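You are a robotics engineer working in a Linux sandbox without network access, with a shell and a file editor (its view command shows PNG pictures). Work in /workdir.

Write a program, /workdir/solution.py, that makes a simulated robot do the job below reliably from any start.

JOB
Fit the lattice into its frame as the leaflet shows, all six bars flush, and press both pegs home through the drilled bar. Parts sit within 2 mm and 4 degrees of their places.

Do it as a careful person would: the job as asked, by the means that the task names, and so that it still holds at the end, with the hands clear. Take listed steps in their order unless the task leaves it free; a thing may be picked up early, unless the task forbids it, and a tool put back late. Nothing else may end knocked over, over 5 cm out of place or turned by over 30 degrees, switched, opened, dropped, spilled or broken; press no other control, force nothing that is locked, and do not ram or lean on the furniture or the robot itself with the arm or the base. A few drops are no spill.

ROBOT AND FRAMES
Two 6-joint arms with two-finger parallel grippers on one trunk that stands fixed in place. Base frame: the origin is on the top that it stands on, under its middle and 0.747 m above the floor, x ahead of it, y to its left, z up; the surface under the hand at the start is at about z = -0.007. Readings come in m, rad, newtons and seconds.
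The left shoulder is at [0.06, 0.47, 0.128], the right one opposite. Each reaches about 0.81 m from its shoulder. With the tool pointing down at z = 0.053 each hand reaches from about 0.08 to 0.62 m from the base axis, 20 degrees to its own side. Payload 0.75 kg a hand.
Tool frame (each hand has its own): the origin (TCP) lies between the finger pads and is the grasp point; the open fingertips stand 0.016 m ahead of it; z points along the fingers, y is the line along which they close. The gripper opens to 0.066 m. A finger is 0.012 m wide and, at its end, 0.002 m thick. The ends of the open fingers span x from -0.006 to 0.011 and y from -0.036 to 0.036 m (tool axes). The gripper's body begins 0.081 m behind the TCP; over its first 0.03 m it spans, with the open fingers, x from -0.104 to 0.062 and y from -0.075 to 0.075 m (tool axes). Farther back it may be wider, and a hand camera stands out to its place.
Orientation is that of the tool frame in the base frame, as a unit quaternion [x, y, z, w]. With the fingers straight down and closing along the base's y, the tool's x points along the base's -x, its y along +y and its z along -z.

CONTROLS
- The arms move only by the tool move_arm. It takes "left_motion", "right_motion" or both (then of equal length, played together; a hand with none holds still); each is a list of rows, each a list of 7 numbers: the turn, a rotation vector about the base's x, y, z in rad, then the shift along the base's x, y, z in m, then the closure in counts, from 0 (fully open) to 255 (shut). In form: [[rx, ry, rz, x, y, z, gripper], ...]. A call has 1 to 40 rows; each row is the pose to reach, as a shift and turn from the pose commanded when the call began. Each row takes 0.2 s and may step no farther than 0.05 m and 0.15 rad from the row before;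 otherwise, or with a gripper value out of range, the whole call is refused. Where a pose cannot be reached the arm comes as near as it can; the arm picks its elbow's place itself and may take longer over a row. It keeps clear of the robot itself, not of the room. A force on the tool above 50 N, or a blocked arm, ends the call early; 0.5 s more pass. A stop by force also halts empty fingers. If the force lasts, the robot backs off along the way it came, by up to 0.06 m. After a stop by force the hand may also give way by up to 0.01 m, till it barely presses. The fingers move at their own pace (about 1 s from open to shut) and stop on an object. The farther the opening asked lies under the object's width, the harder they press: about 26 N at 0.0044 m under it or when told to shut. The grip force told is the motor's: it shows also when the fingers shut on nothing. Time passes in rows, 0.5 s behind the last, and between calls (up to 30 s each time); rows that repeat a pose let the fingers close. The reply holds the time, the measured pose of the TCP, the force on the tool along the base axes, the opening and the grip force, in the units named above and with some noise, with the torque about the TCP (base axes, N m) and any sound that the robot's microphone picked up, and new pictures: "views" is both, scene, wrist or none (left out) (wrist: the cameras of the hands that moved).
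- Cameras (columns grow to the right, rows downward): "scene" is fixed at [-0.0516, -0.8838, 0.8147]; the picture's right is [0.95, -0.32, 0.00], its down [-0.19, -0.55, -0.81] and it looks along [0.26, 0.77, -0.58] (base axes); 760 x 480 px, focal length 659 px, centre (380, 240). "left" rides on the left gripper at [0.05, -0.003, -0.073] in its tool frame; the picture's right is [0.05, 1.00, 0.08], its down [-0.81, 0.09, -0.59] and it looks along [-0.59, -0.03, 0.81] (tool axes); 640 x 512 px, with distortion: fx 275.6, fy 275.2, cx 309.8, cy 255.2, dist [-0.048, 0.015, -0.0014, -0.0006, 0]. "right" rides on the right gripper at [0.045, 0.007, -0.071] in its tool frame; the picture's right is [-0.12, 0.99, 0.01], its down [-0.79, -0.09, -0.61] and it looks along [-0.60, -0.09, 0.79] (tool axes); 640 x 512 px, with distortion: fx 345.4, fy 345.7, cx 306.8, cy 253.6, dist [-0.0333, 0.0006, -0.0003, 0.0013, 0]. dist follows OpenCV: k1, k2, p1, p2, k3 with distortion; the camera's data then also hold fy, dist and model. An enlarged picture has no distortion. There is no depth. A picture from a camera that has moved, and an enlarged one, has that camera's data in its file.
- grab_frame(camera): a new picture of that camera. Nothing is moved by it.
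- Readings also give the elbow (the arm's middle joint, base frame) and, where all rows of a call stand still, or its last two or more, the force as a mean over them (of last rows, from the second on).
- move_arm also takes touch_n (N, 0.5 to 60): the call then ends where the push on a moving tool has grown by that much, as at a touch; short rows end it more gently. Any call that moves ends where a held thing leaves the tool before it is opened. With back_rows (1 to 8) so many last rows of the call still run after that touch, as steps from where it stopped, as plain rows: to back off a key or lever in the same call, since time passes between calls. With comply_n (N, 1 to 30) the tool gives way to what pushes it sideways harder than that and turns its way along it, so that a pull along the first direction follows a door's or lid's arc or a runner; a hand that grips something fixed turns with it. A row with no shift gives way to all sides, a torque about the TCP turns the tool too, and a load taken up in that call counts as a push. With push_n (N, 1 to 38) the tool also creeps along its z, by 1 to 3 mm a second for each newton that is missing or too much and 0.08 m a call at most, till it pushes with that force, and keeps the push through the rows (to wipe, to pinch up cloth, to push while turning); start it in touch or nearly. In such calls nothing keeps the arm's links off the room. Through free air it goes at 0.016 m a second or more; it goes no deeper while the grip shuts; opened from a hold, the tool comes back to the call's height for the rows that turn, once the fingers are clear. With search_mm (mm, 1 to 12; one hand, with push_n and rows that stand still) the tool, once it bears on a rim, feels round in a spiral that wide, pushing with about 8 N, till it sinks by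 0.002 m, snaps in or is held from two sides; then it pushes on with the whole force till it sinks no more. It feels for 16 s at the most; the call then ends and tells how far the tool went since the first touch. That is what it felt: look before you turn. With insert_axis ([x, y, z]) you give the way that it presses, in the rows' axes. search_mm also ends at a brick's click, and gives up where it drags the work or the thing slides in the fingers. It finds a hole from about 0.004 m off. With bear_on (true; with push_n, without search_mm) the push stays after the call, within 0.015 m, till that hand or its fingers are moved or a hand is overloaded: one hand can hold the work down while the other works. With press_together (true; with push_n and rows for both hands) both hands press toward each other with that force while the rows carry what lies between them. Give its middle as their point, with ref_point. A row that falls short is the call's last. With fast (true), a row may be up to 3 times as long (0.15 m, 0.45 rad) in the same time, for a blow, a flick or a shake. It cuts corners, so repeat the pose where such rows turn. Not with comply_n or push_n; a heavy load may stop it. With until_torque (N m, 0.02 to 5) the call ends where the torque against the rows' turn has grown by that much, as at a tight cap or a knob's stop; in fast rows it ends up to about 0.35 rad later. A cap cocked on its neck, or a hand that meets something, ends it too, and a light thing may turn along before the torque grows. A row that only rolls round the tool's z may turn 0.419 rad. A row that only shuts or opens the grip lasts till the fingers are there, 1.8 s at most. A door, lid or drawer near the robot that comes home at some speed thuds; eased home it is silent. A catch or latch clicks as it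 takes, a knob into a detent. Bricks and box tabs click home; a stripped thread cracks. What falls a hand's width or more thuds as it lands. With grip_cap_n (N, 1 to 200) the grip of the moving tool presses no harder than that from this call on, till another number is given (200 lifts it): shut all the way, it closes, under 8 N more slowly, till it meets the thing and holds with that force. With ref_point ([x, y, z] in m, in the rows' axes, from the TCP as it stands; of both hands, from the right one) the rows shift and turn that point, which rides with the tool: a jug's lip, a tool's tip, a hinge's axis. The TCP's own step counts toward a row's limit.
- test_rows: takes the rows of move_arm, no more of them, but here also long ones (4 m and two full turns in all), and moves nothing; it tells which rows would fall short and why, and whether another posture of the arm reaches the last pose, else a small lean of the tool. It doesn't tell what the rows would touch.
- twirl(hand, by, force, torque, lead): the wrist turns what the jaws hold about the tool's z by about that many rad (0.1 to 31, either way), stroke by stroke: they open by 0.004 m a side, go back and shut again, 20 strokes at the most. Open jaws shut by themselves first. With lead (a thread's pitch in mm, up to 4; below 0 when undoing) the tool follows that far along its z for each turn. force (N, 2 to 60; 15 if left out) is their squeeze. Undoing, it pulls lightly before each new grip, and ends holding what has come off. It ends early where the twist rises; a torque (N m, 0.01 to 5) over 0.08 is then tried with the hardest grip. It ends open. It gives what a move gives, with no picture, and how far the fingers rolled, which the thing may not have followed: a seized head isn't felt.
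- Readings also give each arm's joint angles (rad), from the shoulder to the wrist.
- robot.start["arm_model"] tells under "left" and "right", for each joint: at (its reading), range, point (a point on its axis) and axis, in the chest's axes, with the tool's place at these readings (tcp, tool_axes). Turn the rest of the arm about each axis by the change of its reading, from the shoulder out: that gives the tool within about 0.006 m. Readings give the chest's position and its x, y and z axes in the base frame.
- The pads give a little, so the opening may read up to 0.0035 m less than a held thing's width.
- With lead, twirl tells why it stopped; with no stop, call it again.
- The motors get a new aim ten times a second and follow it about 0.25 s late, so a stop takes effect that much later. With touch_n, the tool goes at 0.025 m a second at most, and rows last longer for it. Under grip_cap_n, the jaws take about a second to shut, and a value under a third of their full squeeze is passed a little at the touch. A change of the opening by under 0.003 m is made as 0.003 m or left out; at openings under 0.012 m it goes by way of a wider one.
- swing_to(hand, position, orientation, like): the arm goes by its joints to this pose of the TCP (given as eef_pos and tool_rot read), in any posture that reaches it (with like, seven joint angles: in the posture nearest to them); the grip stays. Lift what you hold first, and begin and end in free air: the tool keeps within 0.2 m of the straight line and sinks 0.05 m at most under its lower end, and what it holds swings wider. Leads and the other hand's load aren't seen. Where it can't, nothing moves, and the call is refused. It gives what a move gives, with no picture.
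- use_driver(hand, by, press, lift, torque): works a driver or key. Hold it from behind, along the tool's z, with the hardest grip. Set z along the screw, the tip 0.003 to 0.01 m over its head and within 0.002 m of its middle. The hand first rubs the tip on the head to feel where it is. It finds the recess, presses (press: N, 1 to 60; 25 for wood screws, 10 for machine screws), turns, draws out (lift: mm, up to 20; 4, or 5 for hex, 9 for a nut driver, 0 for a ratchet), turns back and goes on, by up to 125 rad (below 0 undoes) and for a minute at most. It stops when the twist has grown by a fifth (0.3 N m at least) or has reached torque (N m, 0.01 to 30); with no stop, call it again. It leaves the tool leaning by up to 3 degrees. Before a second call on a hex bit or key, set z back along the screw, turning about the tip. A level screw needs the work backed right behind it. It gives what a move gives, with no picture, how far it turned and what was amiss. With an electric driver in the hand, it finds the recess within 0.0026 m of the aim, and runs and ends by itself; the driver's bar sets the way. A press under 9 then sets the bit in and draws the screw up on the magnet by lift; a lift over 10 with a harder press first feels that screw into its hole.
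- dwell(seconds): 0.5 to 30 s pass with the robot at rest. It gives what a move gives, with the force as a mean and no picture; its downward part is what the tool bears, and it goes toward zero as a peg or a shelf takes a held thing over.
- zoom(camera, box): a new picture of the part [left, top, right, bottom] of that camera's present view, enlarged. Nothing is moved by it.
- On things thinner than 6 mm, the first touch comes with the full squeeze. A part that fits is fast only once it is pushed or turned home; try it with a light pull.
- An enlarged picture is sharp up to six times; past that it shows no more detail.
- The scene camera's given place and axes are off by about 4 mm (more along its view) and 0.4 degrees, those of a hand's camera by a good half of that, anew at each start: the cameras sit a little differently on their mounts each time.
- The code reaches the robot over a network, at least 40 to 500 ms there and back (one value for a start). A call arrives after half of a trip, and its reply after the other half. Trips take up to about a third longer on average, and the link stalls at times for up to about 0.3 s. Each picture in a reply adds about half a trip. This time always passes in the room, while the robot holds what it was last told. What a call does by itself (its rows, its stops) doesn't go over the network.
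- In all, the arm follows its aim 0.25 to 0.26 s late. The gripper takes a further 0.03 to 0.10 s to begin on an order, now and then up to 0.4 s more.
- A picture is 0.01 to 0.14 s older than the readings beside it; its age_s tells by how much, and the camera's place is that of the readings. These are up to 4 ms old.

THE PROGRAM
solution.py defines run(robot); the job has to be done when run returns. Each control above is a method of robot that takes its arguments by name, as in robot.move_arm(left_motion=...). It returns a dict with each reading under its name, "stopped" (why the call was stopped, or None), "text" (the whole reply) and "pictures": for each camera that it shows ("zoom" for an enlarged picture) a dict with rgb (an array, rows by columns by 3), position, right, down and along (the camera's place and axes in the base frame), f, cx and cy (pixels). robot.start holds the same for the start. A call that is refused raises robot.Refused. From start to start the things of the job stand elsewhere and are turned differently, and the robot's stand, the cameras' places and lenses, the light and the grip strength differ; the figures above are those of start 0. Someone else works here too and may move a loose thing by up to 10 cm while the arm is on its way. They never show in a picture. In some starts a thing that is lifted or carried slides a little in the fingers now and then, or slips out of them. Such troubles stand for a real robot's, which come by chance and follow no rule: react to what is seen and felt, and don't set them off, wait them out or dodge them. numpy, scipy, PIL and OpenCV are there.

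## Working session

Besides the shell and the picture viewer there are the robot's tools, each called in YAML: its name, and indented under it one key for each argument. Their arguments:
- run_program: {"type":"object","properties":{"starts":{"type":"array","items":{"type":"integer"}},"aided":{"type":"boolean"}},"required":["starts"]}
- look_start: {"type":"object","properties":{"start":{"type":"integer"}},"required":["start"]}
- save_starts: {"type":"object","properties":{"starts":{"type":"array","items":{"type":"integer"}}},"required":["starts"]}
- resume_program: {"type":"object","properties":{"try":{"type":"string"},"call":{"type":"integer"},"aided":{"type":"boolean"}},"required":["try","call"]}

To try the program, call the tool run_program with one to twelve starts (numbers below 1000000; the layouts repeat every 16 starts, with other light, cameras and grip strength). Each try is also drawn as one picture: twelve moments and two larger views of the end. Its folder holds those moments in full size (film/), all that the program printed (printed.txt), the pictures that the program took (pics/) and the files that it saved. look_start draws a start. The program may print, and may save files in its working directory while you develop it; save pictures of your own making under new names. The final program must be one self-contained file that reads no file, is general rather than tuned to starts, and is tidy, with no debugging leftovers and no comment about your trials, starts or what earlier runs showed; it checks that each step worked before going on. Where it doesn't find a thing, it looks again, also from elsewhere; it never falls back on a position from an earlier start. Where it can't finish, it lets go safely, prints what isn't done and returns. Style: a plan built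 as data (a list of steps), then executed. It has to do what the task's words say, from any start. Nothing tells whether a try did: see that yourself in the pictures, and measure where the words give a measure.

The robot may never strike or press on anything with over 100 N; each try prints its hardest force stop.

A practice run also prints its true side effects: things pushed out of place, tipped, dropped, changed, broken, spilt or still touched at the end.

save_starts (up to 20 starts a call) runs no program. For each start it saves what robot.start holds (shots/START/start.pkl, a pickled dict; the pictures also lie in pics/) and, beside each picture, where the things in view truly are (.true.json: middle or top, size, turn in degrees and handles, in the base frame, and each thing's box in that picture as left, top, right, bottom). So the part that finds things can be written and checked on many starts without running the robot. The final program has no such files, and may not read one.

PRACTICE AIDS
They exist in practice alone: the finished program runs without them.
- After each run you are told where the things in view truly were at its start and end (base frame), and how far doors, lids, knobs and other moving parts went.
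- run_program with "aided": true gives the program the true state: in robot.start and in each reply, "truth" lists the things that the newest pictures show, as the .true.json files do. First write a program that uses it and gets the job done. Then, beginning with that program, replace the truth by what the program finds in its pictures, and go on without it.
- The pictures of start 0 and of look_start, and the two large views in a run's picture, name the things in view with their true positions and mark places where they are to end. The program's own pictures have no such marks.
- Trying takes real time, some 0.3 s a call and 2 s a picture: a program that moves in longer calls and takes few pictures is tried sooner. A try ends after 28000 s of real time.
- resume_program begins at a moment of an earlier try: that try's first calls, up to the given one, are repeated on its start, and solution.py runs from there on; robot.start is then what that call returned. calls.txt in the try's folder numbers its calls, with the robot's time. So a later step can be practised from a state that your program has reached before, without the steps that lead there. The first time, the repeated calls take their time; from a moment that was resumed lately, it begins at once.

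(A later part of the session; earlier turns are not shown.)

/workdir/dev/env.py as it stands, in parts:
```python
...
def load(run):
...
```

```bash
cd /workdir && cat > dev/fr3.py <<'E'
import pickle,numpy as np
np.set_printoptions(precision=1, suppress=True, linewidth=220)
S=pickle.load(open('dev/fr.pkl','rb'))
for key,a,b in (('017_start3l',184,189),('017_start6r',121,125),('017_start0r',46,50),('017_start5r',107,111)):
    s=S[key]; print(key)
    for p,x in zip(s,s[1:]):
        if a<=x['k']<=b: print(x['k'],len(x['path']),'dcmd',(x['path'][-1]-p['path'][-1])*1e3,'dq',(x['q']-x['q0'])*1e3,'lag',(x['q']-x['path'][-1])*1e3)
    print(np.round(x['q'],2).tolist())
E
python3 dev/fr3.py
```

```text
017_start3l
184 4 dcmd [-0.   4.6  4.5  6.6 -4.8  4.1] dq [ 2.2  2.3  9.1  3.6 -8.8  5.1] lag [ 0.  10.9  6.7 -6.2  1.1  5.7]
185 2 dcmd [ -0.    2.5   6.   -7.  -10.1   1.6] dq [  0.1   2.7   8.    0.7 -13.4   0. ] lag [ 0.1 11.1  8.7  1.5 -2.2  4.1]
186 2 dcmd [-0.   0.3  0.9 -7.  -1.9  1.8] dq [ -0.4   2.5   0.6 -13.    3.    7.6] lag [-0.2 13.2  8.3 -4.5  2.8  9.9]
187 3 dcmd [ 0.  -2.  -1.6 12.8 -6.5 -8.8] dq [ -0.6   0.3  -0.2  11.9 -12.4 -12.3] lag [-0.9 15.5  9.7 -5.4 -3.1  6.3]
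188 2 dcmd [-0.   5.1  5.4 -9.7 12.7 12.5] dq [  0.4  -0.8   6.2 -10.6   8.6   8.9] lag [-0.5  9.5 10.5 -6.4 -7.3  2.7]
189 4 dcmd [  0.   -6.5  -5.1   6.1 -15.6  -7.1] dq [ 0.9 -0.2  1.2  6.  -8.4 -2.2] lag [ 0.5 15.8 16.9 -6.4 -0.1  7.7]
[0.14, -0.55, 2.02, -0.03, 1.68, -0.35]
017_start6r
121 6 dcmd [  41.8   31.1  108.3 -157.5  -87.1  112.3] dq [  31.6    8.    84.  -149.3  -79.1   96.6] lag [ -5.6   7.7  19.   22.6 -11.4  -1.9]
122 4 dcmd [ -0.1   6.4  21.6  12.3 -19.4  19.7] dq [-0.1 18.7  3.7  6.7 -8.2 19.4] lag [-5.7 20.   1.2 17.  -0.2 -2.2]
123 1 dcmd [ -0.1   0.7   1.8   1.1  -1.6 -15.7] dq [-0.1 -0.   3.4 -0.2 -4.7 -3.4] lag [-5.7 19.2  2.8 15.7 -3.2 10.1]
124 1 dcmd [-0.1  0.7  3.4  1.2 -0.5 -1.9] dq [-0.5  2.4 -1.2  1.9 -0.3 -8.8] lag [-6.1 20.9 -1.8 16.4 -3.   3.2]
125 1 dcmd [-0.1  2.2  1.2  1.8  2.8  6.8] dq [ 0.3  3.4  5.3 -0.9  7.5  3. ] lag [-5.7 22.1  2.3 13.7  1.7 -0.6]
[0.16, -0.51, 2.02, -0.06, 1.64, -0.4]
017_start0r
46 13 dcmd [  40.2  510.  -957.1   50.2  466.  -100.5] dq [  32.1  492.8 -956.    56.3  462.6  -97.2] lag [-6.8 15.4  5.2  9.5  6.  -4.6]
47 3 dcmd [  21.   -30.2  118.   -84.2 -110.6   61.2] dq [  18.9   -1.3  100.9  -77.9 -104.1   49.3] lag [ -8.8  44.4 -11.9  15.8  12.4 -16.5]
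48 2 dcmd [ -0.   26.4   4.5  11.4 -12.1   7.3] dq [ 3.8  0.5  4.6 -1.9 -9.1 10.8] lag [ -5.   18.5 -11.8   2.5  15.5 -13. ]
49 2 dcmd [ -0.    4.7   8.3 -11.1 -12.5   6.5] dq [-0.1  5.  -0.2  0.2 -8.5  2.2] lag [ -5.   18.8 -20.2  13.7  19.4 -17.4]
50 2 dcmd [-0.   3.4  5.2 -4.8 -1.6  3.3] dq [  0.3  -0.8  22.   -9.4 -17.7   5.5] lag [ -4.8  14.7  -3.4   9.1   3.3 -15.2]
[0.18, -0.54, 2.03, -0.01, 1.61, -0.34]
017_start5r
107 7 dcmd [  71.    25.4   92.9 -199.  -114.3  143.6] dq [  67.1   -0.4   72.8 -185.8 -103.1  122.5] lag [ -8.8  13.1  -7.   10.3   6.7 -14.8]
108 3 dcmd [ -0.    9.    9.9   6.  -21.3   6. ] dq [  3.7   8.   11.    0.2 -21.8  17.8] lag [-5.1 12.1 -5.9  4.4  6.2 -3. ]
109 2 dcmd [ -0.    4.9   5.  -14.4  -9.8 -10.4] dq [ -0.1   9.7   0.3 -11.6  -5.4  -4.4] lag [ -5.1  16.9 -10.6   7.2  10.5   3. ]
110 1 dcmd [0.  1.4 0.1 9.7 5.7 4.3] dq [ 4.3 -0.9  6.3 -1.8 -1.2  3.5] lag [-0.8 14.6 -4.4 -4.3  3.6  2.2]
111 1 dcmd [ -0.    3.    5.3 -12.  -13.7  13.2] dq [-0.1  0.1  4.  -6.1 -7.2 13.4] lag [-0.8 11.8 -5.7  1.5 10.1  2.4]
[0.13, -0.55, 2.04, 0.04, 1.64, -0.41]
```

```bash
cd /workdir && ls src dev && wc -l src/* && cat dev/build.sh dev/ed.py dev/log.py dev/wrap.py && cat src/a_*.py src/b_*.py
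```

```text
dev:
an1.py
an10.py
an2.py
an3.py
an4.py
an5.py
an6.py
an7.py
an8.py
an9.py
arm.py
build.sh
cal1.py
cal2.py
cal3.py
cal4.py
calls.py
ed.py
env.py
exp1.py
exp2.py
exp3.py
exp4.py
exp5.py
exp6.py
exp7.py
expc.py
find.py
fr.pkl
fr.py
fr2.py
fr3.py
kin.py
lay.py
log.py
mont.py
seat.py
show.py
src_016
sum.py
t1.py
t10.py
t11.py
t12.py
t13.py
t14.py
t15.py
t16.py
t17.py
t2.py
t3.py
t4.py
t5.py
t6.py
t7.py
t8.py
t9.py
util.py
vis.py
wrap.py

src:
a_geo.py
b_vis.py
c_arm.py
d_bench.py
e_job.py
   93 src/a_geo.py
  296 src/b_vis.py
  213 src/c_arm.py
  238 src/d_bench.py
  483 src/e_job.py
 1323 total
cd /workdir; cat src/[a-z]_*.py $1 dev/log.py dev/wrap.py > solution.py; python3 -m py_compile solution.py
def sub(f,a,b):
    s=open(f).read(); assert s.count(a)==1,(f,a,s.count(a)); open(f,'w').write(s.replace(a,b))
def cut(f,a,b,new):
    s=open(f).read(); i=s.index(a); j=s.index(b,i) if b else len(s); open(f,'w').write(s[:i]+new+s[j:])
A,B,C,D,J=['/workdir/src/'+x for x in ('a_geo.py','b_vis.py','c_arm.py','d_bench.py','e_job.py')]
import pickle, numpy as np
class Logged:
    def __init__(self, robot):
        self._r = robot; self.start = robot.start; self.Refused = robot.Refused
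        self.log = [('start', {}, self._strip(robot.start))]
    def _strip(self, r):
        o = {k: v for k, v in r.items() if k != 'pictures'}
        o['pictures'] = {c: {k: v for k, v in p.items() if k != 'rgb'} for c, p in r.get('pictures', {}).items()}
        return o
    def note(self, tag, **kw):
        self.log.append(('note', dict(tag=tag, **kw), {}))
    def save(self):
        pickle.dump(self.log, open('log.pkl', 'wb'))
    def __getattr__(self, name):
        f = getattr(self._r, name)
        def g(**kw):
            try:
                r = f(**kw)
            except self.Refused as e:
                self.log.append((name, kw, {'refused': str(e)})); raise
            self.log.append((name, kw, self._strip(r)))
            return r
        return g

import traceback
_LOG = None
def say(tag, *a):
    if _LOG is not None:
        _LOG.note(tag, args=[tuple(x) if isinstance(x, tuple) else str(x) if isinstance(x, Exception) else x for x in a])
    f = lambda x: np.array2string(np.asarray(x, float), precision=2 if np.abs(x).max() < 2 else 1, suppress_small=True, max_line_width=200, separator=',').replace(' ', '') if isinstance(x, np.ndarray) and x.size else str(x)
    if a and isinstance(a[0], Fit):
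        d = gap(inv(a[1]) @ a[0].pose, np.eye(4)) * 1e3
        s = '%.2f/%d %s' % (a[0].support, a[0].count, f(d.round(1)))
    elif tag == 'side': s = str(a[0])
    else: s = ' '.join(f(x) for x in a)
    line = '%d %s %s' % (sum(n != 'note' for n, _, _ in _LOG.log) - 1 if _LOG else 0, tag, s)
    if _LOG is None: print(line)
    else: open('trace.txt', 'a').write(line + '\n')
_run = run
def run(robot):
    global _LOG
    _LOG = Logged(robot)
    try:
        _run(_LOG)
    except Exception:
        print(traceback.format_exc()[-300:])
    finally:
        _LOG.save()
"""Fits a six-bar lattice into its frame and pegs it.

The hand cameras map the table and calibrate both arms against the frame. Every part is then
measured from close by, picked, measured again in the hand, seated and checked in a picture.
"""
import itertools
from collections import namedtuple

import cv2
import numpy as np
from scipy.spatial.transform import Rotation

# Proportions of the kit, as fractions of the frame's side. The side itself is measured.
WIDTH, HEIGHT, RAIL, SPACING, NOTCH, LAP = 0.0634, 0.0975, 0.0761, 0.229, 0.0652, 0.0768
UPPER_CUT, LOWER_CUT = 0.0483, 0.0499
HOLE_AT, HOLE_RADIUS, PEG_RADIUS, PEG_LENGTH = 0.462, 0.0168, 0.016, 0.144
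BLOCK, PEG_AT, PEG_FOOT = (0.339, 0.153, 0.085), 0.085, 0.0425


class Trouble(Exception):
    """A step did not work out."""


# ---------------------------------------------------------------- poses (4 x 4 matrices)

def turn(vector):
    return cv2.Rodrigues(np.asarray(vector, float))[0]


def turn_of(R):
    return Rotation.from_matrix(R).as_rotvec()


def pose(R, p=(0, 0, 0)):
    T = np.eye(4)
    T[:3, :3], T[:3, 3] = R, p
    return T


def flat(x, y, z, yaw=0.0):
    return pose(turn([0, 0, yaw]), [x, y, z])


def inv(T):
    return pose(T[:3, :3].T, -T[:3, :3].T @ T[:3, 3])


def apply(T, points):
    return np.asarray(points) @ T[:3, :3].T + T[:3, 3]


def shifted(T, shift):
    return pose(T[:3, :3], T[:3, 3] + shift)


def raised(T, dz):
    return shifted(T, [0, 0, dz])


def nudged(T, step):
    """T after a shift step[:3] and a turn step[3:] about its own origin, both in base axes."""
    return pose(turn(step[3:]) @ T[:3, :3], T[:3, 3] + step[:3])


def about(point, vector):
    """The motion that turns about a point."""
    return pose(turn(vector), point - turn(vector) @ point)


def gap(A, B):
    """The step that nudges B to A."""
    return np.r_[A[:3, 3] - B[:3, 3], turn_of(A[:3, :3] @ B[:3, :3].T)]


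def yaw_of(T):
    return np.arctan2(-T[0, 1], T[1, 1])


def wrap(angle, period=2 * np.pi):
    return (angle + period / 2) % period - period / 2


def norm(v):
    return np.linalg.norm(v, axis=-1)


def unit(v):
    return v / (norm(v)[..., None] + 1e-12)


def hand_turn(yaw, lean=0.0):
    """A hand that points down, its camera looking along yaw, its fingers swung that way by lean."""
    return turn([0, 0, yaw]) @ turn([0, -lean, 0]) @ np.diag([-1.0, 1.0, -1.0])


# ---------------------------------------------------------------- seeing

LIGHT = np.array([0.3, 0.35, 0.35])
RED = np.array([1.0, -0.4, -0.6])
WARM = LIGHT + 2 * RED


class View:
    """A picture with its camera model."""

    def __init__(self, picture):
        self.rgb = np.asarray(picture['rgb'])[..., :3].astype(np.float32)
        axes = np.column_stack([picture['right'], picture['down'], picture['along']])
        self.pose = pose(Rotation.from_matrix(axes).as_matrix(), picture['position'])
        self.focal = np.array([picture['f'], picture.get('fy', picture['f'])])
        self.centre = np.array([picture['cx'], picture['cy']]) - 0.5
        self.dist = np.asarray(picture.get('dist', np.zeros(5)), float)
        self.size = np.array(self.rgb.shape[1::-1])
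        self.arm = self.joints = None
        soft = cv2.GaussianBlur(self.rgb, (0, 0), 1.0)
        top = soft.max(2)
        black = (top < 0.36 * np.percentile(top, 75)) & (top - soft.min(2) < 8 + 0.25 * top)
        black = cv2.morphologyEx(black.astype(np.uint8), cv2.MORPH_OPEN, np.ones((7, 7)))
        self.robot_mask = black.astype(np.float32)

    def mask(self, corners, covered):
        """Notes whether the robot covers what lies within these corners."""
        outline = np.linspace(corners, np.roll(corners, -1, 0), 8, axis=1).reshape(-1, 3)
        cv2.fillPoly(self.robot_mask, [self.project(outline).astype(np.int32)], int(covered))

    def project(self, points):
        local = apply(inv(self.pose), points)
        depth = np.maximum(local[..., 2], 1e-3)
        x, y = local[..., 0] / depth, local[..., 1] / depth
        k1, k2, p1, p2, k3 = self.dist
        r = np.minimum(x * x + y * y, 3.0)
        near = r < 3.0
        u = x * k + near * (2 * p1 * x * y + p2 * (r + 2 * x * x))
        v = y * k + near * (2 * p2 * x * y + p1 * (r + 2 * y * y))
        return np.stack([u, v], -1) * self.focal + self.centre

    def sample(self, uv, image=None):
        image = self.rgb if image is None else image
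        where = uv.reshape(len(uv), -1, 2).astype(np.float32)
        values = cv2.remap(image, where, None, cv2.INTER_LINEAR, borderMode=cv2.BORDER_REPLICATE)
        return values.reshape(uv.shape[:-1] + image.shape[2:])

    def shows(self, uv):
        """Which pixels lie in the picture and are not covered by the robot."""
        return ((uv > 2) & (uv < self.size - 3)).all(-1) & (self.sample(uv, self.robot_mask) < 0.3)


class Timber:
    """A box with box-shaped cuts and round holes. Its top stands out from its surroundings by the tint."""

    def __init__(self, size, cuts, holes, tint):
        self.half, self.tint = np.array(size) / 2, tint
        cuts = np.clip(np.reshape(cuts, (-1, 2, 3)), -self.half, self.half)
        ticks = [np.unique(np.r_[-h, h, cuts[..., a].ravel()].round(9)) for a, h in enumerate(self.half)]
        middles = np.stack(np.meshgrid(*[(t[1:] + t[:-1]) / 2 for t in ticks], indexing='ij'), -1)
        solid = np.ones(middles.shape[:3], bool)
        for low, high in cuts:
            solid &= ~((middles > low) & (middles < high)).all(-1)
        self.boxes = np.array([[[ticks[a][cell[a] + e] for a in range(3)] for e in (0, 1)]
                               for cell in np.argwhere(solid)])
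        self.tops = self.boxes[self.boxes[:, 1, 2] > self.half[2] - 1e-6]
        rows, axis = [], np.eye(3)
        for a, b, c in ((0, 1, 2), (1, 2, 0), (2, 0, 1)):
            cells = np.pad(solid, 1).transpose(a, b, c)
            for i, j, k in np.ndindex(len(ticks[a]) - 1, len(ticks[b]), len(ticks[c])):
                around = cells[i + 1, j:j + 2, k:k + 2]
                if around.sum() != 1:
                    continue
                out_b, out_c = 1 - 2 * np.argwhere(around)[0]
                low, high = ticks[a][i:i + 2]
                count = max(14 if a == 1 and abs(ticks[0][k]) == ticks[0][-1] else 1, round((high - low) / 0.003))
                for s in low + (np.arange(count) + 0.5) * (high - low) / count:
                    point = s * axis[a] + ticks[b][j] * axis[b] + ticks[c][k] * axis[c]
                    rows.append([point, axis[a], out_b * axis[b], out_c * axis[c]])
        for (x, radius), angle in itertools.product(holes, np.arange(14) * np.pi / 7):
            outward, along, up = turn([0, 0, angle])
            rows.append([radius * outward + [x, 0, self.half[2]], along, up, -outward])
        self.rim = np.array(rows).transpose(1, 0, 2)

    def hides(self, T, view, points):
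        """Which of the points this piece covers in the view."""
        points = apply(inv(T), points)
        ray = apply(inv(T), view.pose[:3, 3]) - points
        scale = norm(ray)[:, None] / np.where(np.abs(ray) < 1e-9, 1e-9, ray)
        enter, leave = 0.0003, norm(ray)[:, None]
        for a in range(3):
            t0, t1 = [(self.boxes[None, :, e, a] - points[:, a, None]) * scale[:, a, None] for e in (0, 1)]
            enter, leave = np.maximum(enter, np.minimum(t0, t1)), np.minimum(leave, np.maximum(t0, t1))
        return (leave > enter).any(1)

    def edges(self, T, view):
        """Edge points that face the camera, each with its direction, its inner side and its tint."""
        points, along, one, two = self.rim @ T[:3, :3].T
        points = points + T[:3, 3]
        ray = unit(view.pose[:3, 3] - points)
        a, b = (ray * one).sum(1), (ray * two).sum(1)
        swap = (b + 2 * (two[:, 2] > 0.7) * (b > 0) > a + 2 * (one[:, 2] > 0.7) * (a > 0))[:, None]
        face, inward = np.where(swap, two, one), -np.where(swap, one, two)
        top = face[:, 2] > 0.7
        keep = (np.maximum(a, b) > 0.12) & (inward[:, 2] < 0.7) & ~self.hides(T, view, points)
        return points[keep], along[keep], inward[keep], np.outer(top[keep], self.tint)


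class Dowel:
    """A dark cylinder along its z axis."""

    def __init__(self, radius, length):
        self.half = np.array([radius, radius, length / 2])

    def edges(self, T, view):
        radius, _, half = self.half
        eye = apply(inv(T), view.pose[:3, 3])
        rows = [[[0, s * radius, z], [0, 0, 1], [0, -s, 0]]
                for s in (-1, 1) for z in np.linspace(-0.85, 0.85, 14) * half]
        for end, a in itertools.product((-1, 1), np.linspace(-1, 1, 7)):
            x, y = np.cos(a) * np.sign(half - end * eye[2]), np.sin(a)
            rows.append([[radius * x, radius * y, end * (half - 0.0004)], [-y, x, 0], [0, 0, -end]])
        facing = T @ flat(0, 0, 0, np.arctan2(eye[1], eye[0]))
        points, along, inward = np.array(rows).transpose(1, 0, 2) @ facing[:3, :3].T
        return points + T[:3, 3], along, inward, np.tile(-LIGHT, (len(points), 1))


def make_shape(kind, side):
    """The model of one kind of part, for a frame of this side."""
    top, half = HEIGHT / 2, NOTCH / 2
    lines = (-SPACING, 0, SPACING)
    from_above = [[(x - half, -1, top - UPPER_CUT), (x + half, 1, 1)] for x in lines]
    from_below = [[(x - half, -1, -1), (x + half, 1, LOWER_CUT - top)] for x in lines]
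    laps = [[(x - LAP, -1, -1), (x + LAP, 1, LOWER_CUT - top)] for x in (-0.5, 0.5)]
    if kind == 'peg':
        return Dowel(PEG_RADIUS * side, PEG_LENGTH * side)
    if kind == 'frame':
        window = [[(RAIL - 0.5, RAIL - 0.5, -1), (0.5 - RAIL, 0.5 - RAIL, 1)]]
        size, cuts = (1, 1, HEIGHT), window + from_above + np.array(from_above)[..., [1, 0, 2]].tolist()
    elif kind == 'block':
        size, cuts = BLOCK, []
    else:
        size, cuts = (1, WIDTH, HEIGHT), laps + (from_above if kind == 'pale' else from_below)
    holes = [(x, HOLE_RADIUS) for x in (-HOLE_AT, HOLE_AT) if kind == 'drilled']
    return Timber(*[np.array(x) * side for x in (size, cuts, holes)], LIGHT if kind in ('frame', 'pale') else WARM)


Fit = namedtuple('Fit', 'pose support count cov')


def edge_hits(view, uv, tangent, normal, tint, reach):
    """The three strongest colour steps across each edge point: offsets in pixels, and strengths."""
    step = 0.5 if reach < 8 else 1.0
    s = np.arange(-np.ceil(reach) - 2, np.ceil(reach) + 2.01, step)
    line = uv[:, None] + s[:, None] * normal[:, None]
    profile = view.sample(line[:, :, None] + np.linspace(-1, 1, 5)[:, None] * tangent[:, None, None]).mean(2)
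    x = np.arange(-2, 2.01, step)
    kernel = x * np.exp(-x * x)
    slope = cv2.filter2D(profile, -1, kernel[None] / (kernel @ x), borderType=cv2.BORDER_REPLICATE)
    size = np.sqrt((slope * slope).mean(2) + 2 * slope.var(2))
    fitting = ((slope / (profile + 12) * tint[:, None]).sum(2) >= 0) & view.shows(line + 2 * normal[:, None])
    a, b, c = size[:, :-2], size[:, 1:-1], size[:, 2:]
    peaks = np.where((b > a) & (b >= c) & (b > 2.5) & (np.abs(s[1:-1]) <= reach) & fitting[:, 1:-1], b, 0)
    offsets = s[1:-1] + step * 0.5 * (a - c) / np.minimum(a - 2 * b + c, -1e-6)
    best = np.argsort(-peaks, 1)[:, :3]
    strength = np.take_along_axis(peaks, best, 1)
    strength *= strength > 0.25 * strength[:, :1]
    return np.where(strength > 0, np.take_along_axis(offsets, best, 1), 0), strength


def edge_evidence(shape, T, view, others, reach, tinted):
    """For each edge point in view: its motion with the pose, nearby hits, and its search range."""
    points, along, inward, tint = shape.edges(T, view)
    uv = view.project(points)
    keep = ((uv > 2) & (uv < view.size - 3)).all(1)
    for other, place in others:
        keep &= ~other.hides(place, view, points + 0.0004 * (unit(view.pose[:3, 3] - points) - inward) - [0, 0, 0.0008])
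    if keep.sum() < 3:
        return None
    points, along, inward, tint, uv = [x[keep] for x in (points, along, inward, tint, uv)]
    tangent = view.project(points + 0.0009 * along) - uv
    normal = unit(tangent[:, ::-1] * [1, -1])
    normal *= np.sign(((view.project(points + 0.001 * inward) - uv) * normal).sum(1) + 1e-9)[:, None]
    motion = np.stack([((view.project(points + 1e-5 * e) - uv) * normal).sum(1) / 1e-5 for e in np.eye(3)], 1)
    ranges = np.maximum(reach * norm(motion), 1.8)
    offsets, strength = edge_hits(view, uv, tangent, normal, tint * tinted, np.percentile(ranges, 80))
    motion = np.c_[motion, np.cross(points - T[:3, 3], motion)]
    return motion, offsets, strength / (strength + 6), ranges, view.shows(uv + 2 * normal)


def fit(shape, T, views, spread, others=(), reach=0.004, tinted=True):
    """Lays the shape's edges onto the pictures' edges.

    spread is how far the pose may be off, in the shape's own axes; others are the (shape, pose)
    pairs that may cover it. The support is the share of its visible edge points that were found.
    """
    first, axes = T, np.kron(np.eye(2), T[:3, :3])
    prior = axes @ np.diag(np.asarray(spread, float) ** -2) @ axes.T
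    for width in [w for w in (0.008, 0.008, 0.006, 0.004, 0.003, 0.002, 0.001, 0.001) if w <= reach]:
        evidence = [e for e in (edge_evidence(shape, T, view, others, width, tinted) for view in views) if e]
        if not evidence:
            return Fit(T, 0.0, 0, np.linalg.inv(prior))
        motion, offsets, trust, ranges, shown = [np.concatenate(x) for x in zip(*evidence)]
        step, pull, index = np.zeros(6), prior @ gap(first, T), np.arange(len(motion))
        for share in (0.6, 0.5, 0.4, 0.3, 0.3, 0.3):
            sigma = share * ranges
            likely = trust * np.exp(-0.5 * ((offsets - (motion @ step)[:, None]) / sigma[:, None]) ** 2)
            weight = likely.max(1) / (2 * sigma) ** 2
            information = motion.T @ (motion * weight[:, None]) + prior
            step = np.linalg.solve(information, motion.T @ (weight * offsets[index, likely.argmax(1)]) + pull)
        T = nudged(T, step)
    found = likely.max(1) > 0.1
    return Fit(T, found.sum() / max((shown | found).sum(), 8), found.sum(), np.linalg.inv(information))


def merit(found):
    return found.support * min(1, found.count / 30)


def fit_along(shape, T, views, spread, others=()):
    """The best of several fits along the shape's length, where its long edges give no hold."""
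    T = fit(shape, T, views, spread, others, reach=0.006).pose
    return max((fit(shape, T @ flat(x, 0, 0), views, spread, others, reach=0.003)
                for x in 0.005 * np.array([0, -1, 1, -2, 2, -3, 3, -4, 4, -5, 5])), key=merit)


def darkness(views, point, radius, cover=None):
    """How much darker a spot on a level face is than the wood round it: near 1 for a hole."""
    ring = np.array([[np.cos(a), np.sin(a), 0] for a in np.arange(8) * np.pi / 4]) * radius
    values = []
    for view in views:
        uv = view.project(point + np.array([0.4 * ring, 1.6 * ring]))
        steep = unit(view.pose[:3, 3] - point)[2] > 0.75
        if steep and view.shows(uv[1]).all() and not (cover and cover[0].hides(cover[1], view, point[None])[0]):
            inner, outer = np.median(view.sample(uv)[..., 0], axis=1)
            values.append(1 - inner / max(inner, outer, 1))
    return np.mean(values) if values else 0.0


def redness(shape, T, views):
    """How red the top of a piece of timber is."""
    points = shape.tops.mean(1) * [1, 1, 0] + [0, 0, shape.half[2]]
    pixels = [(view, view.project(apply(T, points))) for view in views]
    colours = np.concatenate([view.sample(uv)[view.shows(uv)] for view, uv in pixels])
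    return np.median(np.log(colours + 12) @ RED) if len(colours) else 0.0


class Chart:
    """Pictures laid onto a level plane, as if seen from straight above."""
    CELL = 0.002

    def __init__(self, views, z, low, high):
        self.z, self.low, self.layers = z, low, []
        x, y = [np.arange(a, b, self.CELL) for a, b in zip(low, high)]
        grid = np.stack(np.broadcast_arrays(x[None], y[:, None], z), -1)
        for view in views:
            uv = view.project(grid)
            shown = cv2.erode(view.shows(uv).astype(np.uint8), np.ones((5, 5)))
            weight = shown * unit(view.pose[:3, 3] - grid)[..., 2] ** 8
            self.layers.append((cv2.GaussianBlur(np.log(view.sample(uv) + 12), (0, 0), 0.9), weight))

    def inflow(self, tint):
        """Summed over a patch, this tells how steadily the tint grows across the patch's outline."""
        total = 0
        for colour, weight in self.layers:
            dy, dx = np.gradient(colour @ tint)
            size = np.hypot(dx, dy) + 0.04
            total = total - weight * (np.gradient(dx / size, axis=1) + np.gradient(dy / size, axis=0))
        return (total / (0.02 + sum(weight for _, weight in self.layers))).astype(np.float32)

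    def matches(self, shape, count, span=180):
        """The (score, pose) pairs where the outline of the shape's top fits best."""
        r = int(norm(shape.half[:2]) / self.CELL) + 2
        stencil = np.zeros((8 * r + 1, 8 * r + 1), np.float32)
        for (x0, y0, _), (x1, y1, _) in np.round(shape.tops / self.CELL * 4 + 4 * r + 0.5).astype(int):
            stencil[y0:y1, x0:x1] = 1
        outline = sum(np.abs(np.diff(stencil, axis=a)).sum() for a in (0, 1)) / 4
        stencil, inflow = cv2.blur(stencil, (5, 5)) / outline, self.inflow(shape.tint)
        best, yaws = np.full_like(inflow, -1), np.zeros_like(inflow)
        for degrees in range(-span // 2, span // 2, 2):
            warp = cv2.getRotationMatrix2D((4 * r, 4 * r), -degrees, 0.25) - [0, 0, 3 * r]
            kernel = cv2.warpAffine(stencil, warp, (2 * r + 1, 2 * r + 1))
            score = cv2.filter2D(inflow, -1, kernel, borderType=cv2.BORDER_CONSTANT)
            yaws[score > best] = np.radians(degrees)
            best = np.maximum(best, score)
        rows, columns = np.indices(best.shape) * self.CELL
        places, found = columns + self.low[0] + 1j * (rows + self.low[1]), []
        for _ in range(count):
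            j = np.unravel_index(best.argmax(), best.shape)
            found.append((best[j], flat(places[j].real, places[j].imag, self.z - shape.half[2], yaws[j])))
            away = (places - places[j]) * np.exp(-1j * yaws[j])
            best[(np.abs(away.real) < shape.half[0]) & (np.abs(away.imag) < 1.5 * shape.half[1])] = -1
        return found
```

```bash
cd /workdir && cat src/c_*.py src/d_*.py
```

```text
# ---------------------------------------------------------------- the arms

JOINTS = [0, 1, 3, 4, 5, 6]
SAG = np.array([0, 0.014, 0.02, 0, -0.004, 0])  # where the soft joints rest, against their command
DRAG = np.array([0.004, 0.012, 0.010, 0.003, 0.004, 0.004])  # how far friction holds them back
STIFFNESS = np.array([170, 170, 160, 80, 80, 80])  # N m per rad
FULL_OPENING, HAND_LENGTH, FINGERTIP = 0.066, 0.2, 0.016
FINGER = np.array([(0.004, y, z) for y, z in (
    (0.002, 0.018), (0.006, 0.018), (0.036, -0.017), (0.062, -0.02), (0.062, -0.062), (0.004, -0.062))])
BETWEEN_FINGERS = np.array([(0.004, -1, -0.062), (0.004, 1, -0.062), (0.004, 1, 0.06), (0.004, -1, 0.06)])
EASY_REACH, FULL_REACH = 0.52, 0.597  # from the shoulder to the wrist


class Arm:
    """One arm: its calibrated kinematics, and moves that allow for its sag and friction."""

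    def __init__(self, robot, name):
        self.robot, self.name, self.sign = robot, name, 1 if name == 'left' else -1
        start = robot.start
        model, chest = start['arm_model'][name], np.array(start['chest position'])
        self.rest, self.range, points, axes = [np.array(model[key], float)[JOINTS]
                                               for key in ('at', 'range', 'point', 'axis')]
        self.points, self.axes = points + chest, unit(axes)
        self.shoulder = self.points[1]
        self.tip = pose(Rotation.from_matrix(np.transpose(model['tool_axes'])).as_matrix(), model['tcp'] + chest)
        self.bias, self.mount, self.sag = np.zeros(6), np.zeros(6), SAG.copy()
        self.lens = inv(self.read_pose(start)) @ View(start['pictures'][name]).pose
        self.jaws, self.snaps = FULL_OPENING, 0
        self.note(start)
        self.command = self.forward(self.joints - SAG)[0]

    def read_pose(self, reply):
        return pose(Rotation.from_quat(reply[self.name + '_tool_rot']).as_matrix(), reply[self.name + '_eef_pos'])

    def note(self, reply):
        """Takes in the readings of a reply, and its picture if it has one."""
        picture = reply.get('pictures', {}).get(self.name)
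        self.view = View(picture) if picture else None
        read = self.view.pose @ inv(self.lens) if picture else self.read_pose(reply)
        self.joints = self.inverse(read, np.array(reply[self.name + '_joint angles'])[JOINTS])
        self.opening, self.force = reply[self.name + '_opening'], np.array(reply[self.name + '_ft_force'])
        self.snaps += 'snap' in str(reply.get('heard'))
        if picture:
            half = self.opening / 2
            self.view.mask(apply(read, BETWEEN_FINGERS * [1, half + 0.002, 1]), False)
            for side in (-1, 1):
                self.view.mask(apply(read, (FINGER + [0, half, 0]) * [1, side, 1]), True)
            self.view.arm, self.view.joints, self.view.pose = self, self.joints, self.camera(self.joints)[0]

    @property
    def tool(self):
        return self.forward(self.joints + self.bias)[0]

    def forward(self, joints):
        """The tool's pose at these joint angles, and how it moves with each."""
        R, t, axes, points = np.eye(3), np.zeros(3), [], []
        for axis, point, angle in zip(self.axes, self.points, joints - self.rest):
            axes.append(R @ axis)
            points.append(R @ point + t)
            R = R @ turn(axis * angle)
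            t = points[-1] - R @ point
        T = pose(R, t) @ self.tip
        return T, np.hstack([np.cross(axes, T[:3, 3] - points), axes]).T

    def camera(self, joints):
        """The camera's true pose at these readings, and how it moves with bias and mount."""
        T, motion = self.forward(joints + self.bias)
        C = T @ nudged(self.lens, self.mount)
        motion[:3] += np.cross(motion[3:].T, C[:3, 3] - T[:3, 3]).T
        return C, np.hstack([motion, np.kron(np.eye(2), T[:3, :3])])

    def wrist(self, T):
        """From the shoulder to the wrist."""
        return T[:3, 3] - HAND_LENGTH * T[:3, 2] - self.shoulder

    def bearings(self, T):
        """The way the arm points, and how far the hand is twisted against that."""
        x, y, _ = self.wrist(T)
        return np.arctan2(y, x), wrap(yaw_of(T) - np.arctan2(y, x))

    def inverse(self, T, joints=None):
        wrist = self.wrist(T)
        T = shifted(T, unit(wrist) * min(0, FULL_REACH + 0.006 - norm(wrist)))
        if joints is None:
            bearing, twist = self.bearings(T)
            bend = np.arccos(min(norm(wrist) / (FULL_REACH + 0.009), 0.98))
            slope, dip = np.arccos(unit(wrist)[2]), np.arctan2(T[:2, 2] @ unit(wrist[:2]), -T[2, 2])
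            joints = np.array([-self.sign * bearing, slope - bend - 0.2, 2 * bend + 0.2, 0,
                               max(np.pi - dip - slope - bend, 0.4), self.sign * twist])
        for _ in range(25):
            reached, motion = self.forward(joints)
            step = np.linalg.solve(motion.T @ motion + 1e-6 * np.eye(6), motion.T @ gap(T, reached))
            joints = joints + step * 0.3 / max(np.abs(step).max(), 0.3)
            joints[2] = max(joints[2], 0.25)
            if np.abs(step).max() < 1e-3:
                break
        return joints

    def strain(self, T):
        """How awkward a pose is for this arm; infinite where it is out of reach."""
        reach = norm(self.wrist(T))
        if reach > FULL_REACH or norm(self.wrist(T)[:2]) < 0.105:
            return np.inf
        joints = self.inverse(T)
        if joints[4] < 0.3 or (joints < self.range[:, 0] + 0.12).any() or (joints > self.range[:, 1] - 0.12).any():
            return np.inf
        return (max(0, reach - EASY_REACH) / 0.06) ** 3 + (joints[5] / 3) ** 2 + 4 * max(0, 0.8 - joints[4]) ** 2

    def line(self, A, B, step):
        """Poses on the straight way from A to B, the hand twisting the way that the wrist allows."""
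        a, b = sum(self.bearings(A)), sum(self.bearings(B))
        lean = turn([0, 0, -a]) @ A[:3, :3]
        tilt = turn_of(turn([0, 0, -b]) @ B[:3, :3] @ lean.T)
        shift = B[:3, 3] - A[:3, 3]
        count = int(max(norm(shift), np.hypot(b - a, norm(tilt)) / 3.5) / step) + 1
        return [pose(turn([0, 0, a + (b - a) * s]) @ turn(tilt * s) @ lean, A[:3, 3] + shift * s)
                for s in np.arange(1, count + 1) / count]

    def play(self, commands, **options):
        """Sends commanded poses as rows, split so as to keep within the limits of a row and a call."""
        commands = list(commands)
        closure = float(np.clip(255 * (1 - self.jaws / FULL_OPENING), 0, 255))
        while commands:
            rows, last = [], self.command
            while commands and len(rows) < 40 and norm(gap(last, self.command)[3:]) < 2.8:
                step = gap(commands[0], last)
                parts = np.ceil(max(norm(step[:3]) / 0.048, norm(step[3:]) / 0.13))
                last = nudged(last, step / parts) if parts > 1 else commands.pop(0)
                rows.append(np.roll(gap(last, self.command), 3).tolist() + [closure])
            reply = self.robot.move_arm(**{self.name + '_motion': rows}, **({} if commands else options))
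            self.command = last
            self.note(reply)
            if reply['stopped']:
                self.sag, self.command = SAG.copy(), self.forward(self.joints - SAG)[0]
                raise Trouble(f"the {self.name} arm stopped: {reply['stopped']}")

    def go(self, *goals, step=0.03, touching=False, push=0, look=False):
        """Moves through true tool poses, then presses down with up to push newtons.

        In free air it learns the joints' sag from where they end.
        """
        joints = self.joints + self.bias
        lead = np.clip((self.inverse(self.command, self.joints) - self.joints + self.sag) / DRAG, -1, 1)
        travel, commands = np.zeros(6), []
        for A, B in zip((self.tool,) + goals, goals):
            for T in self.line(A, B, step):
                change = self.inverse(T, joints) - joints
                joints = joints + change
                lead, travel = np.clip(lead + change / 0.001, -1, 1), np.clip(travel + change / 0.005, -1, 1)
                aim = joints - self.bias - self.sag + DRAG * lead
                commands.append(self.forward(aim)[0])
        give = -self.forward(joints)[1][2] / STIFFNESS
        commands += [self.forward(aim + give * force)[0] for force in np.arange(push, 0, -1.5)[::-1]]
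        self.play(commands + commands[-1:] * (2 * look), **({'views': 'wrist'} if look else {}))
        if not (touching or push):
            lag = self.joints - aim
            self.sag = np.where(np.abs(travel) > 0.99, lag + DRAG * travel, np.clip(self.sag, lag - DRAG, lag + DRAG))
            if np.abs(self.sag - SAG).max() > 0.15:
                self.sag, self.command = SAG.copy(), self.forward(self.joints - SAG)[0]
        return self.view

    def bear_down(self, force):
        """Presses down by this many newtons more."""
        aim, give = self.inverse(self.command, self.joints), -self.forward(self.joints)[1][2] / STIFFNESS
        self.play([self.forward(aim + give * force * share)[0] for share in (0.25, 0.5, 0.75, 1)])

    def steer(self, goal, point):
        """The goal, tilted about a point so that the fine wrist joints make the sideways correction."""
        error = (self.wrist(self.tool) - self.wrist(goal)) * [1, 1, 0]
        lever = self.wrist(goal) + self.shoulder - point
        tilt = np.clip(np.cross([0, 0, 1], error) / lever[2], -0.025, 0.025)
        return about(point, tilt) @ goal

    def grip(self, opening):
        self.jaws = opening
        self.play([self.command] * 2)

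    def holds(self):
        """Whether something keeps the fingers from shutting."""
        self.play([self.command] * 4)
        return self.jaws == 0 and self.opening > 0.003


def calibrate(arms, sightings, frame, side):
    """Finds the joints' and cameras' offsets, with the frame's pose and side, from sightings of it.

    A sighting holds a view, the frame's pose in that camera for a side of 1, and its covariance.
    """
    spread = np.r_[np.tile([0.03] * 6 + [0.003] * 3 + [0.004] * 3, 2), np.ones(5)]
    wobble = np.diag([0.0005 ** 2] * 3 + [0.002 ** 2] * 3)
    for _ in range(5):
        offsets = np.concatenate([np.r_[arm.bias, arm.mount] for arm in arms] + [np.zeros(5)])
        information, pull = np.diag(spread ** -2), -offsets / spread ** 2
        for view, seen, cov in sightings:
            camera, camera_motion = view.arm.camera(view.joints)
            T = camera @ pose(seen[:3, :3], seen[:3, 3] * side)
            ray, lever, motion = T[:3, 3] - camera[:3, 3], np.eye(6), np.zeros((6, 29))
            lever[:3, 3:] = np.cross(np.eye(3), ray).T
            first = 12 * arms.index(view.arm)
            motion[:, first:first + 12] = lever @ camera_motion
            motion[[0, 1, 2, 5], [24, 25, 26, 27]] = -1
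            motion[:3, 28] = ray
            error, weight = gap(T, frame), np.linalg.inv(cov + lever @ wobble @ lever.T)
            weight /= 1 + error @ weight @ error / 20
            information += motion.T @ weight @ motion
            pull -= motion.T @ weight @ error
        step = np.linalg.solve(information, pull)
        for arm, part in zip(arms, step[:24].reshape(2, 2, 6)):
            arm.bias, arm.mount = arm.bias + part[0], arm.mount + part[1]
        frame, side = nudged(frame, np.r_[step[24:27], 0, 0, step[27]]), side * (1 + step[28])
    return frame, side


# ---------------------------------------------------------------- what is where

# How far a pose may be off: along, across and up in m, then roll, pitch and yaw in rad.
ON_TABLE = (0.005, 0.004, 0.003, 0.005, 0.005, 0.03)
PROPPED = (0.005, 0.004, 0.006, 0.01, 0.06, 0.03)
ANYHOW = (0.02, 0.02, 0.02, 0.06, 0.06, 0.06)
NAMES = {'pale': 'pale bar', 'brown': 'brown bar', 'drilled': 'drilled bar', 'peg': 'peg'}
LINES = {'pale': (-1, 0, 1), 'brown': (-1, 1), 'drilled': (0,), 'peg': (-1, 1)}
Part = namedtuple('Part', 'kind pose')
Place = namedtuple('Place', 'kind line')


class Assembly:
    """Shapes that move as one: (shape, pose within the whole) pairs."""

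    def __init__(self, members):
        self.members = members

    def edges(self, T, view):
        return [np.concatenate(x) for x in zip(*[shape.edges(T @ at, view) for shape, at in self.members])]

    def hides(self, T, view, points):
        return np.any([shape.hides(T @ at, view, points) for shape, at in self.members], axis=0)


def spot_frame(view):
    """The frame in a picture from an uncalibrated camera: its fit, and the side that it seems to have."""
    chart = Chart([view], 0.017, (-0.02, -0.38), (0.58, 0.42))
    shapes = [make_shape('frame', side) for side in np.arange(0.19, 0.285, 0.01)]
    found = sorted(((*chart.matches(shape, 1, span=90)[0], shape) for shape in shapes), key=lambda match: -match[0])
    return max(((fit(shape, T, [view], ANYHOW, reach=0.008), 2 * shape.half[0]) for _, T, shape in found[:3]),
               key=lambda pair: pair[0].support)


class Bench:
    """The frame (its x axis through the two holes), the places filled so far, and the loose parts."""

    def __init__(self, frame, side, views):
        self.side, self.height = side, HEIGHT * side
        self.shapes = {kind: make_shape(kind, side) for kind in ('frame', 'pale', 'brown', 'drilled', 'block', 'peg')}
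        self.filled, self.loose, self.block, self.vacated = [], [], [], []
        floors = [[x * side, 0, (HEIGHT / 2 - UPPER_CUT) * side] for x in (-HOLE_AT, HOLE_AT)]
        ways = [frame, frame @ flat(0, 0, 0, np.pi / 2)]
        holes = [sum(darkness(views, p, PEG_RADIUS * side, (self.shapes['frame'], T)) for p in apply(T, floors))
                 for T in ways]
        say('holes', np.round(holes, 2))
        if abs(holes[0] - holes[1]) < 0.2:
            raise Trouble("the frame's holes are not seen")
        self.frame, self.origin = ways[np.argmax(holes)], frame[:3, 3]
        self.frame_redness = {arm: redness(self.shapes['frame'], frame, [view for view in views if view.arm is arm])
                              for arm in {view.arm for view in views}}

    def seat(self, place):
        """Where the part of a place belongs, within the frame."""
        if place.kind == 'peg':
            return flat(place.line * HOLE_AT * self.side, 0, (PEG_LENGTH - HEIGHT) / 2 * self.side)
        return flat(0, 0, 0, np.pi / 2 * (place.kind == 'pale')) @ flat(0, place.line * SPACING * self.side, 0)

    def goal(self, place):
        return self.frame @ self.seat(place)

    def open_places(self, kind):
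        return [Place(kind, line) for line in LINES[kind] if (kind, line) not in self.filled]

    def count(self, kind):
        return sum(place.kind == kind for place in self.filled)

    def stock(self, kind):
        """The poses of the loose parts of a kind."""
        poses = [part.pose for part in self.loose if part.kind == kind]
        if not poses:
            raise Trouble(f'no loose {NAMES[kind]} is seen')
        return poses

    def take(self, T):
        """Strikes the part at T off the loose ones."""
        part = min(self.loose, key=lambda part: norm(gap(part.pose, T)[:3]))
        self.loose = [other for other in self.loose if other is not part]
        self.vacated += [T] * (part.kind != 'peg')

    def free_spots(self):
        """Where bars have lain and there is still room for one, with the fingers."""
        def room(T):
            line = np.linspace(*self.ends(T), 20)
            return min((np.abs(apply(inv(S), line)) - shape.half)[:, :2].max(1).min() for shape, S in things)

        things = [(self.shapes['frame'], self.frame)] + self.block + [(self.shapes[p.kind], p.pose) for p in self.loose]
        return [T for T in self.vacated if room(T) > 0.018]

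    def ends(self, T):
        return apply(T, np.outer((-0.5, 0.5), [self.side, 0, 0]))

    def proud(self, T):
        """How far the two ends of a bar at T stand above the frame."""
        return apply(inv(self.frame), self.ends(T))[:, 2]

    def is_flush(self, place, view):
        found = fit(self.shapes[place.kind], self.goal(place), [view], (0.002, 0.0003, 0.005, 0.002, 0.05, 0.002),
                    [(self.panel(), self.frame)])
        say('CHECK', found, self.goal(place))
        return found.support > 0.55 and self.proud(found.pose).max() < 0.002

    def confirm(self, place, view):
        """Notes a place as filled, if the view shows its bar flush."""
        self.filled.append(place)
        try:
            self.follow_frame(view)
            if not self.is_flush(place, view):
                raise Trouble(f'the {NAMES[place.kind]} is not flush')
        except Trouble:
            self.filled.pop()
            raise

    def panel(self):
        bars = [(self.shapes[p.kind], self.seat(p)) for p in self.filled if p.kind != 'peg']
        return Assembly([(self.shapes['frame'], np.eye(4))] + bars)

    def surroundings(self, T):
        """What may cover a part that lies at T."""
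        near = [p for p in self.loose if p.kind != 'peg' and 0.015 < norm(gap(p.pose, T)[:3]) < self.side]
        return [(self.panel(), self.frame)] + self.block + [(self.shapes[p.kind], p.pose) for p in near]

    def follow_frame(self, view, held=()):
        """Measures the frame anew, as it slides a little whenever something is pressed into it."""
        panel = self.panel()
        found = fit(panel, self.frame, [view], (0.004, 0.004, 0.003, 0.004, 0.004, 0.02),
                    [(panel, self.frame), *held], reach=0.008)
        say('frame', found, self.frame)
        if merit(found) < 0.62:
            raise Trouble('the frame is not where it was')
        self.frame = found.pose

    def find_frame(self, chart, views):
        """Looks for the frame all over the table, in case it has been moved."""
        (_, T), = chart.matches(self.shapes['frame'], 1, span=90)
        T = flat(*T[:3, 3], yaw_of(self.frame) + wrap(yaw_of(T) - yaw_of(self.frame), np.pi / 2))
        found = max((fit(self.panel(), guess, self.best_views(self.shapes['frame'], guess, views), ON_TABLE,
                         [(self.panel(), guess)], reach=0.008) for guess in (self.frame, T)), key=merit)
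        say('refound', found, self.frame)
        if merit(found) < 0.6:
            raise Trouble('the frame is not seen')
        self.frame = flat(*found.pose[:3, 3], yaw_of(found.pose))

    def best_views(self, shape, T, views):
        def remoteness(view):
            return norm(view.pose[:3, 3] - T[:3, 3]) - view.shows(view.project(apply(T, shape.rim[0]))).mean()
        return sorted(views, key=remoteness)[:2]

    def runs_along(self, T, lines):
        """Whether a bar at T is the same as one at any of these poses."""
        return any((np.abs(apply(inv(S), self.ends(T)))[:, :2] < (self.side, 0.012)).all() for S in lines)

    def search(self, shape, chart, views, count, spread=ON_TABLE):
        """The likeliest places of a loose thing of this shape, as (rating, pose) pairs."""
        rails = [flat(0, 0, 0, n * np.pi / 2) @ flat(0, (1 - RAIL) / 2 * self.side, 0) for n in range(4)]
        built = [self.frame @ at for at in rails + [at for _, at in self.panel().members[1:]]]
        rough = []
        for score, T in chart.matches(shape, 20):
            inside = np.abs(apply(inv(self.frame), T[:3, 3])).max() < self.side / 2
            if score < 0.45 or inside and (spread is ON_TABLE or self.runs_along(T, built)):
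                continue
            pair = self.best_views(shape, T, views)
            found, used = max(((fit(shape, T, used, spread), used)
                               for used in ([pair[:1], pair[1:]] if spread is ON_TABLE else [pair])),
                              key=lambda option: merit(option[0]))
            rough.append((score + found.support / 2, score, found.pose, used))
        rough.sort(key=lambda match: -match[0])
        fine = [(score, fit_along(shape, T, used, spread)) for _, score, T, used in rough[:count]]
        return sorted(((score + found.support / 2, found.pose) for score, found in fine), key=lambda match: -match[0])

    def sort_of(self, T, views):
        """Tells the bars apart: by their colour against the frame's, and by their holes."""
        shape = self.shapes['brown']
        view = self.best_views(shape, T, views)[0]
        if redness(shape, T, [view]) < self.frame_redness[view.arm] + 0.08:
            return 'pale'
        holes = sum(max(darkness(views, apply(T, [x * self.side + shift, 0, self.height / 2]), HOLE_RADIUS * self.side)
                        for shift in np.linspace(-0.006, 0.006, 7)) for x in (-HOLE_AT, HOLE_AT))
        say('holes', round(holes, 2))
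        return 'drilled' if holes > 0.45 else 'brown'

    def take_stock(self, views):
        """Finds the frame and the loose parts in pictures of the whole table."""
        def chart_at(level):
            return Chart(views, self.frame[2, 3] + level * self.height, (-0.1, -0.72), (0.7, 0.78))

        chart = chart_at(0.5)
        self.find_frame(chart, views)
        self.loose, self.block = [], []
        for kinds in (['pale'], ['brown', 'drilled']):
            missing = self.find_bars(kinds, chart, views, ON_TABLE)
            for level in (1, 1.5):
                missing = missing and self.find_bars(kinds, chart_at(level), views, PROPPED)
        self.find_pegs(chart, views)

    def find_bars(self, kinds, chart, views, spread):
        """Notes the bars of these kinds that the chart shows. Gives how many are still missing."""
        missing = sum(len(self.open_places(kind)) for kind in kinds) - sum(p.kind in kinds for p in self.loose)
        for rating, T in self.search(self.shapes[kinds[0]], chart, views, missing + 3, spread) if missing else []:
            say('candidate', kinds[0], round(rating, 2), T[:3, 3], round(yaw_of(T), 2), self.proud(T) * 1e3)
            kind = self.sort_of(T, views)
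            if missing and rating > 1.06 and kind in kinds and not self.runs_along(T, [p.pose for p in self.loose]):
                seated = [place for place in self.open_places(kind)
                          if norm(gap(self.goal(place), T)[:3]) < 0.003 and self.proud(T).max() < 0.002]
                self.filled += seated
                self.loose += [] if seated else [Part(kind, T)]
                missing -= 1
        return missing

    def find_pegs(self, chart, views):
        """Notes the block and its pegs. Only a slanting view tells a peg from an empty hole."""
        block, options = self.shapes['block'], []
        slots = [flat(x * self.side, 0, (PEG_FOOT + PEG_LENGTH / 2 - BLOCK[2] / 2) * self.side) for x in (-PEG_AT, PEG_AT)]
        for rating, T in self.search(block, chart, views, 3):
            support = np.zeros(2)
            for view in views:
                if 0.5 < unit(view.pose[:3, 3] - T[:3, 3])[2] < 0.92:
                    seen = fit(block, T, [view], ON_TABLE).pose
                    support = np.maximum(support, [self.fit_peg(seen @ slot, view, seen).support for slot in slots])
            options.append((rating + support.max() / 2, T, support))
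            say('candidate', 'block', round(rating, 2), T[:3, 3], support)
        if options:
            _, T, support = max(options, key=lambda option: option[0])
            self.block = [(block, T)]
            self.loose += [Part('peg', T @ slot) for slot, seen in zip(slots, support) if seen > 0.65]

    def fit_peg(self, T, view, block, reach=0.001, tinted=True):
        return fit(self.shapes['peg'], T, [view], [0.0005] * 3 + [0.01] * 3, [(self.shapes['block'], block)], reach, tinted)

    def move_block(self, T):
        """Notes a new pose of the block, with its pegs. Gives the motion."""
        (shape, old), = self.block
        motion = T @ inv(old)
        self.block = [(shape, T)]
        self.loose = [Part('peg', motion @ part.pose) if part.kind == 'peg' else part for part in self.loose]
        return motion
```

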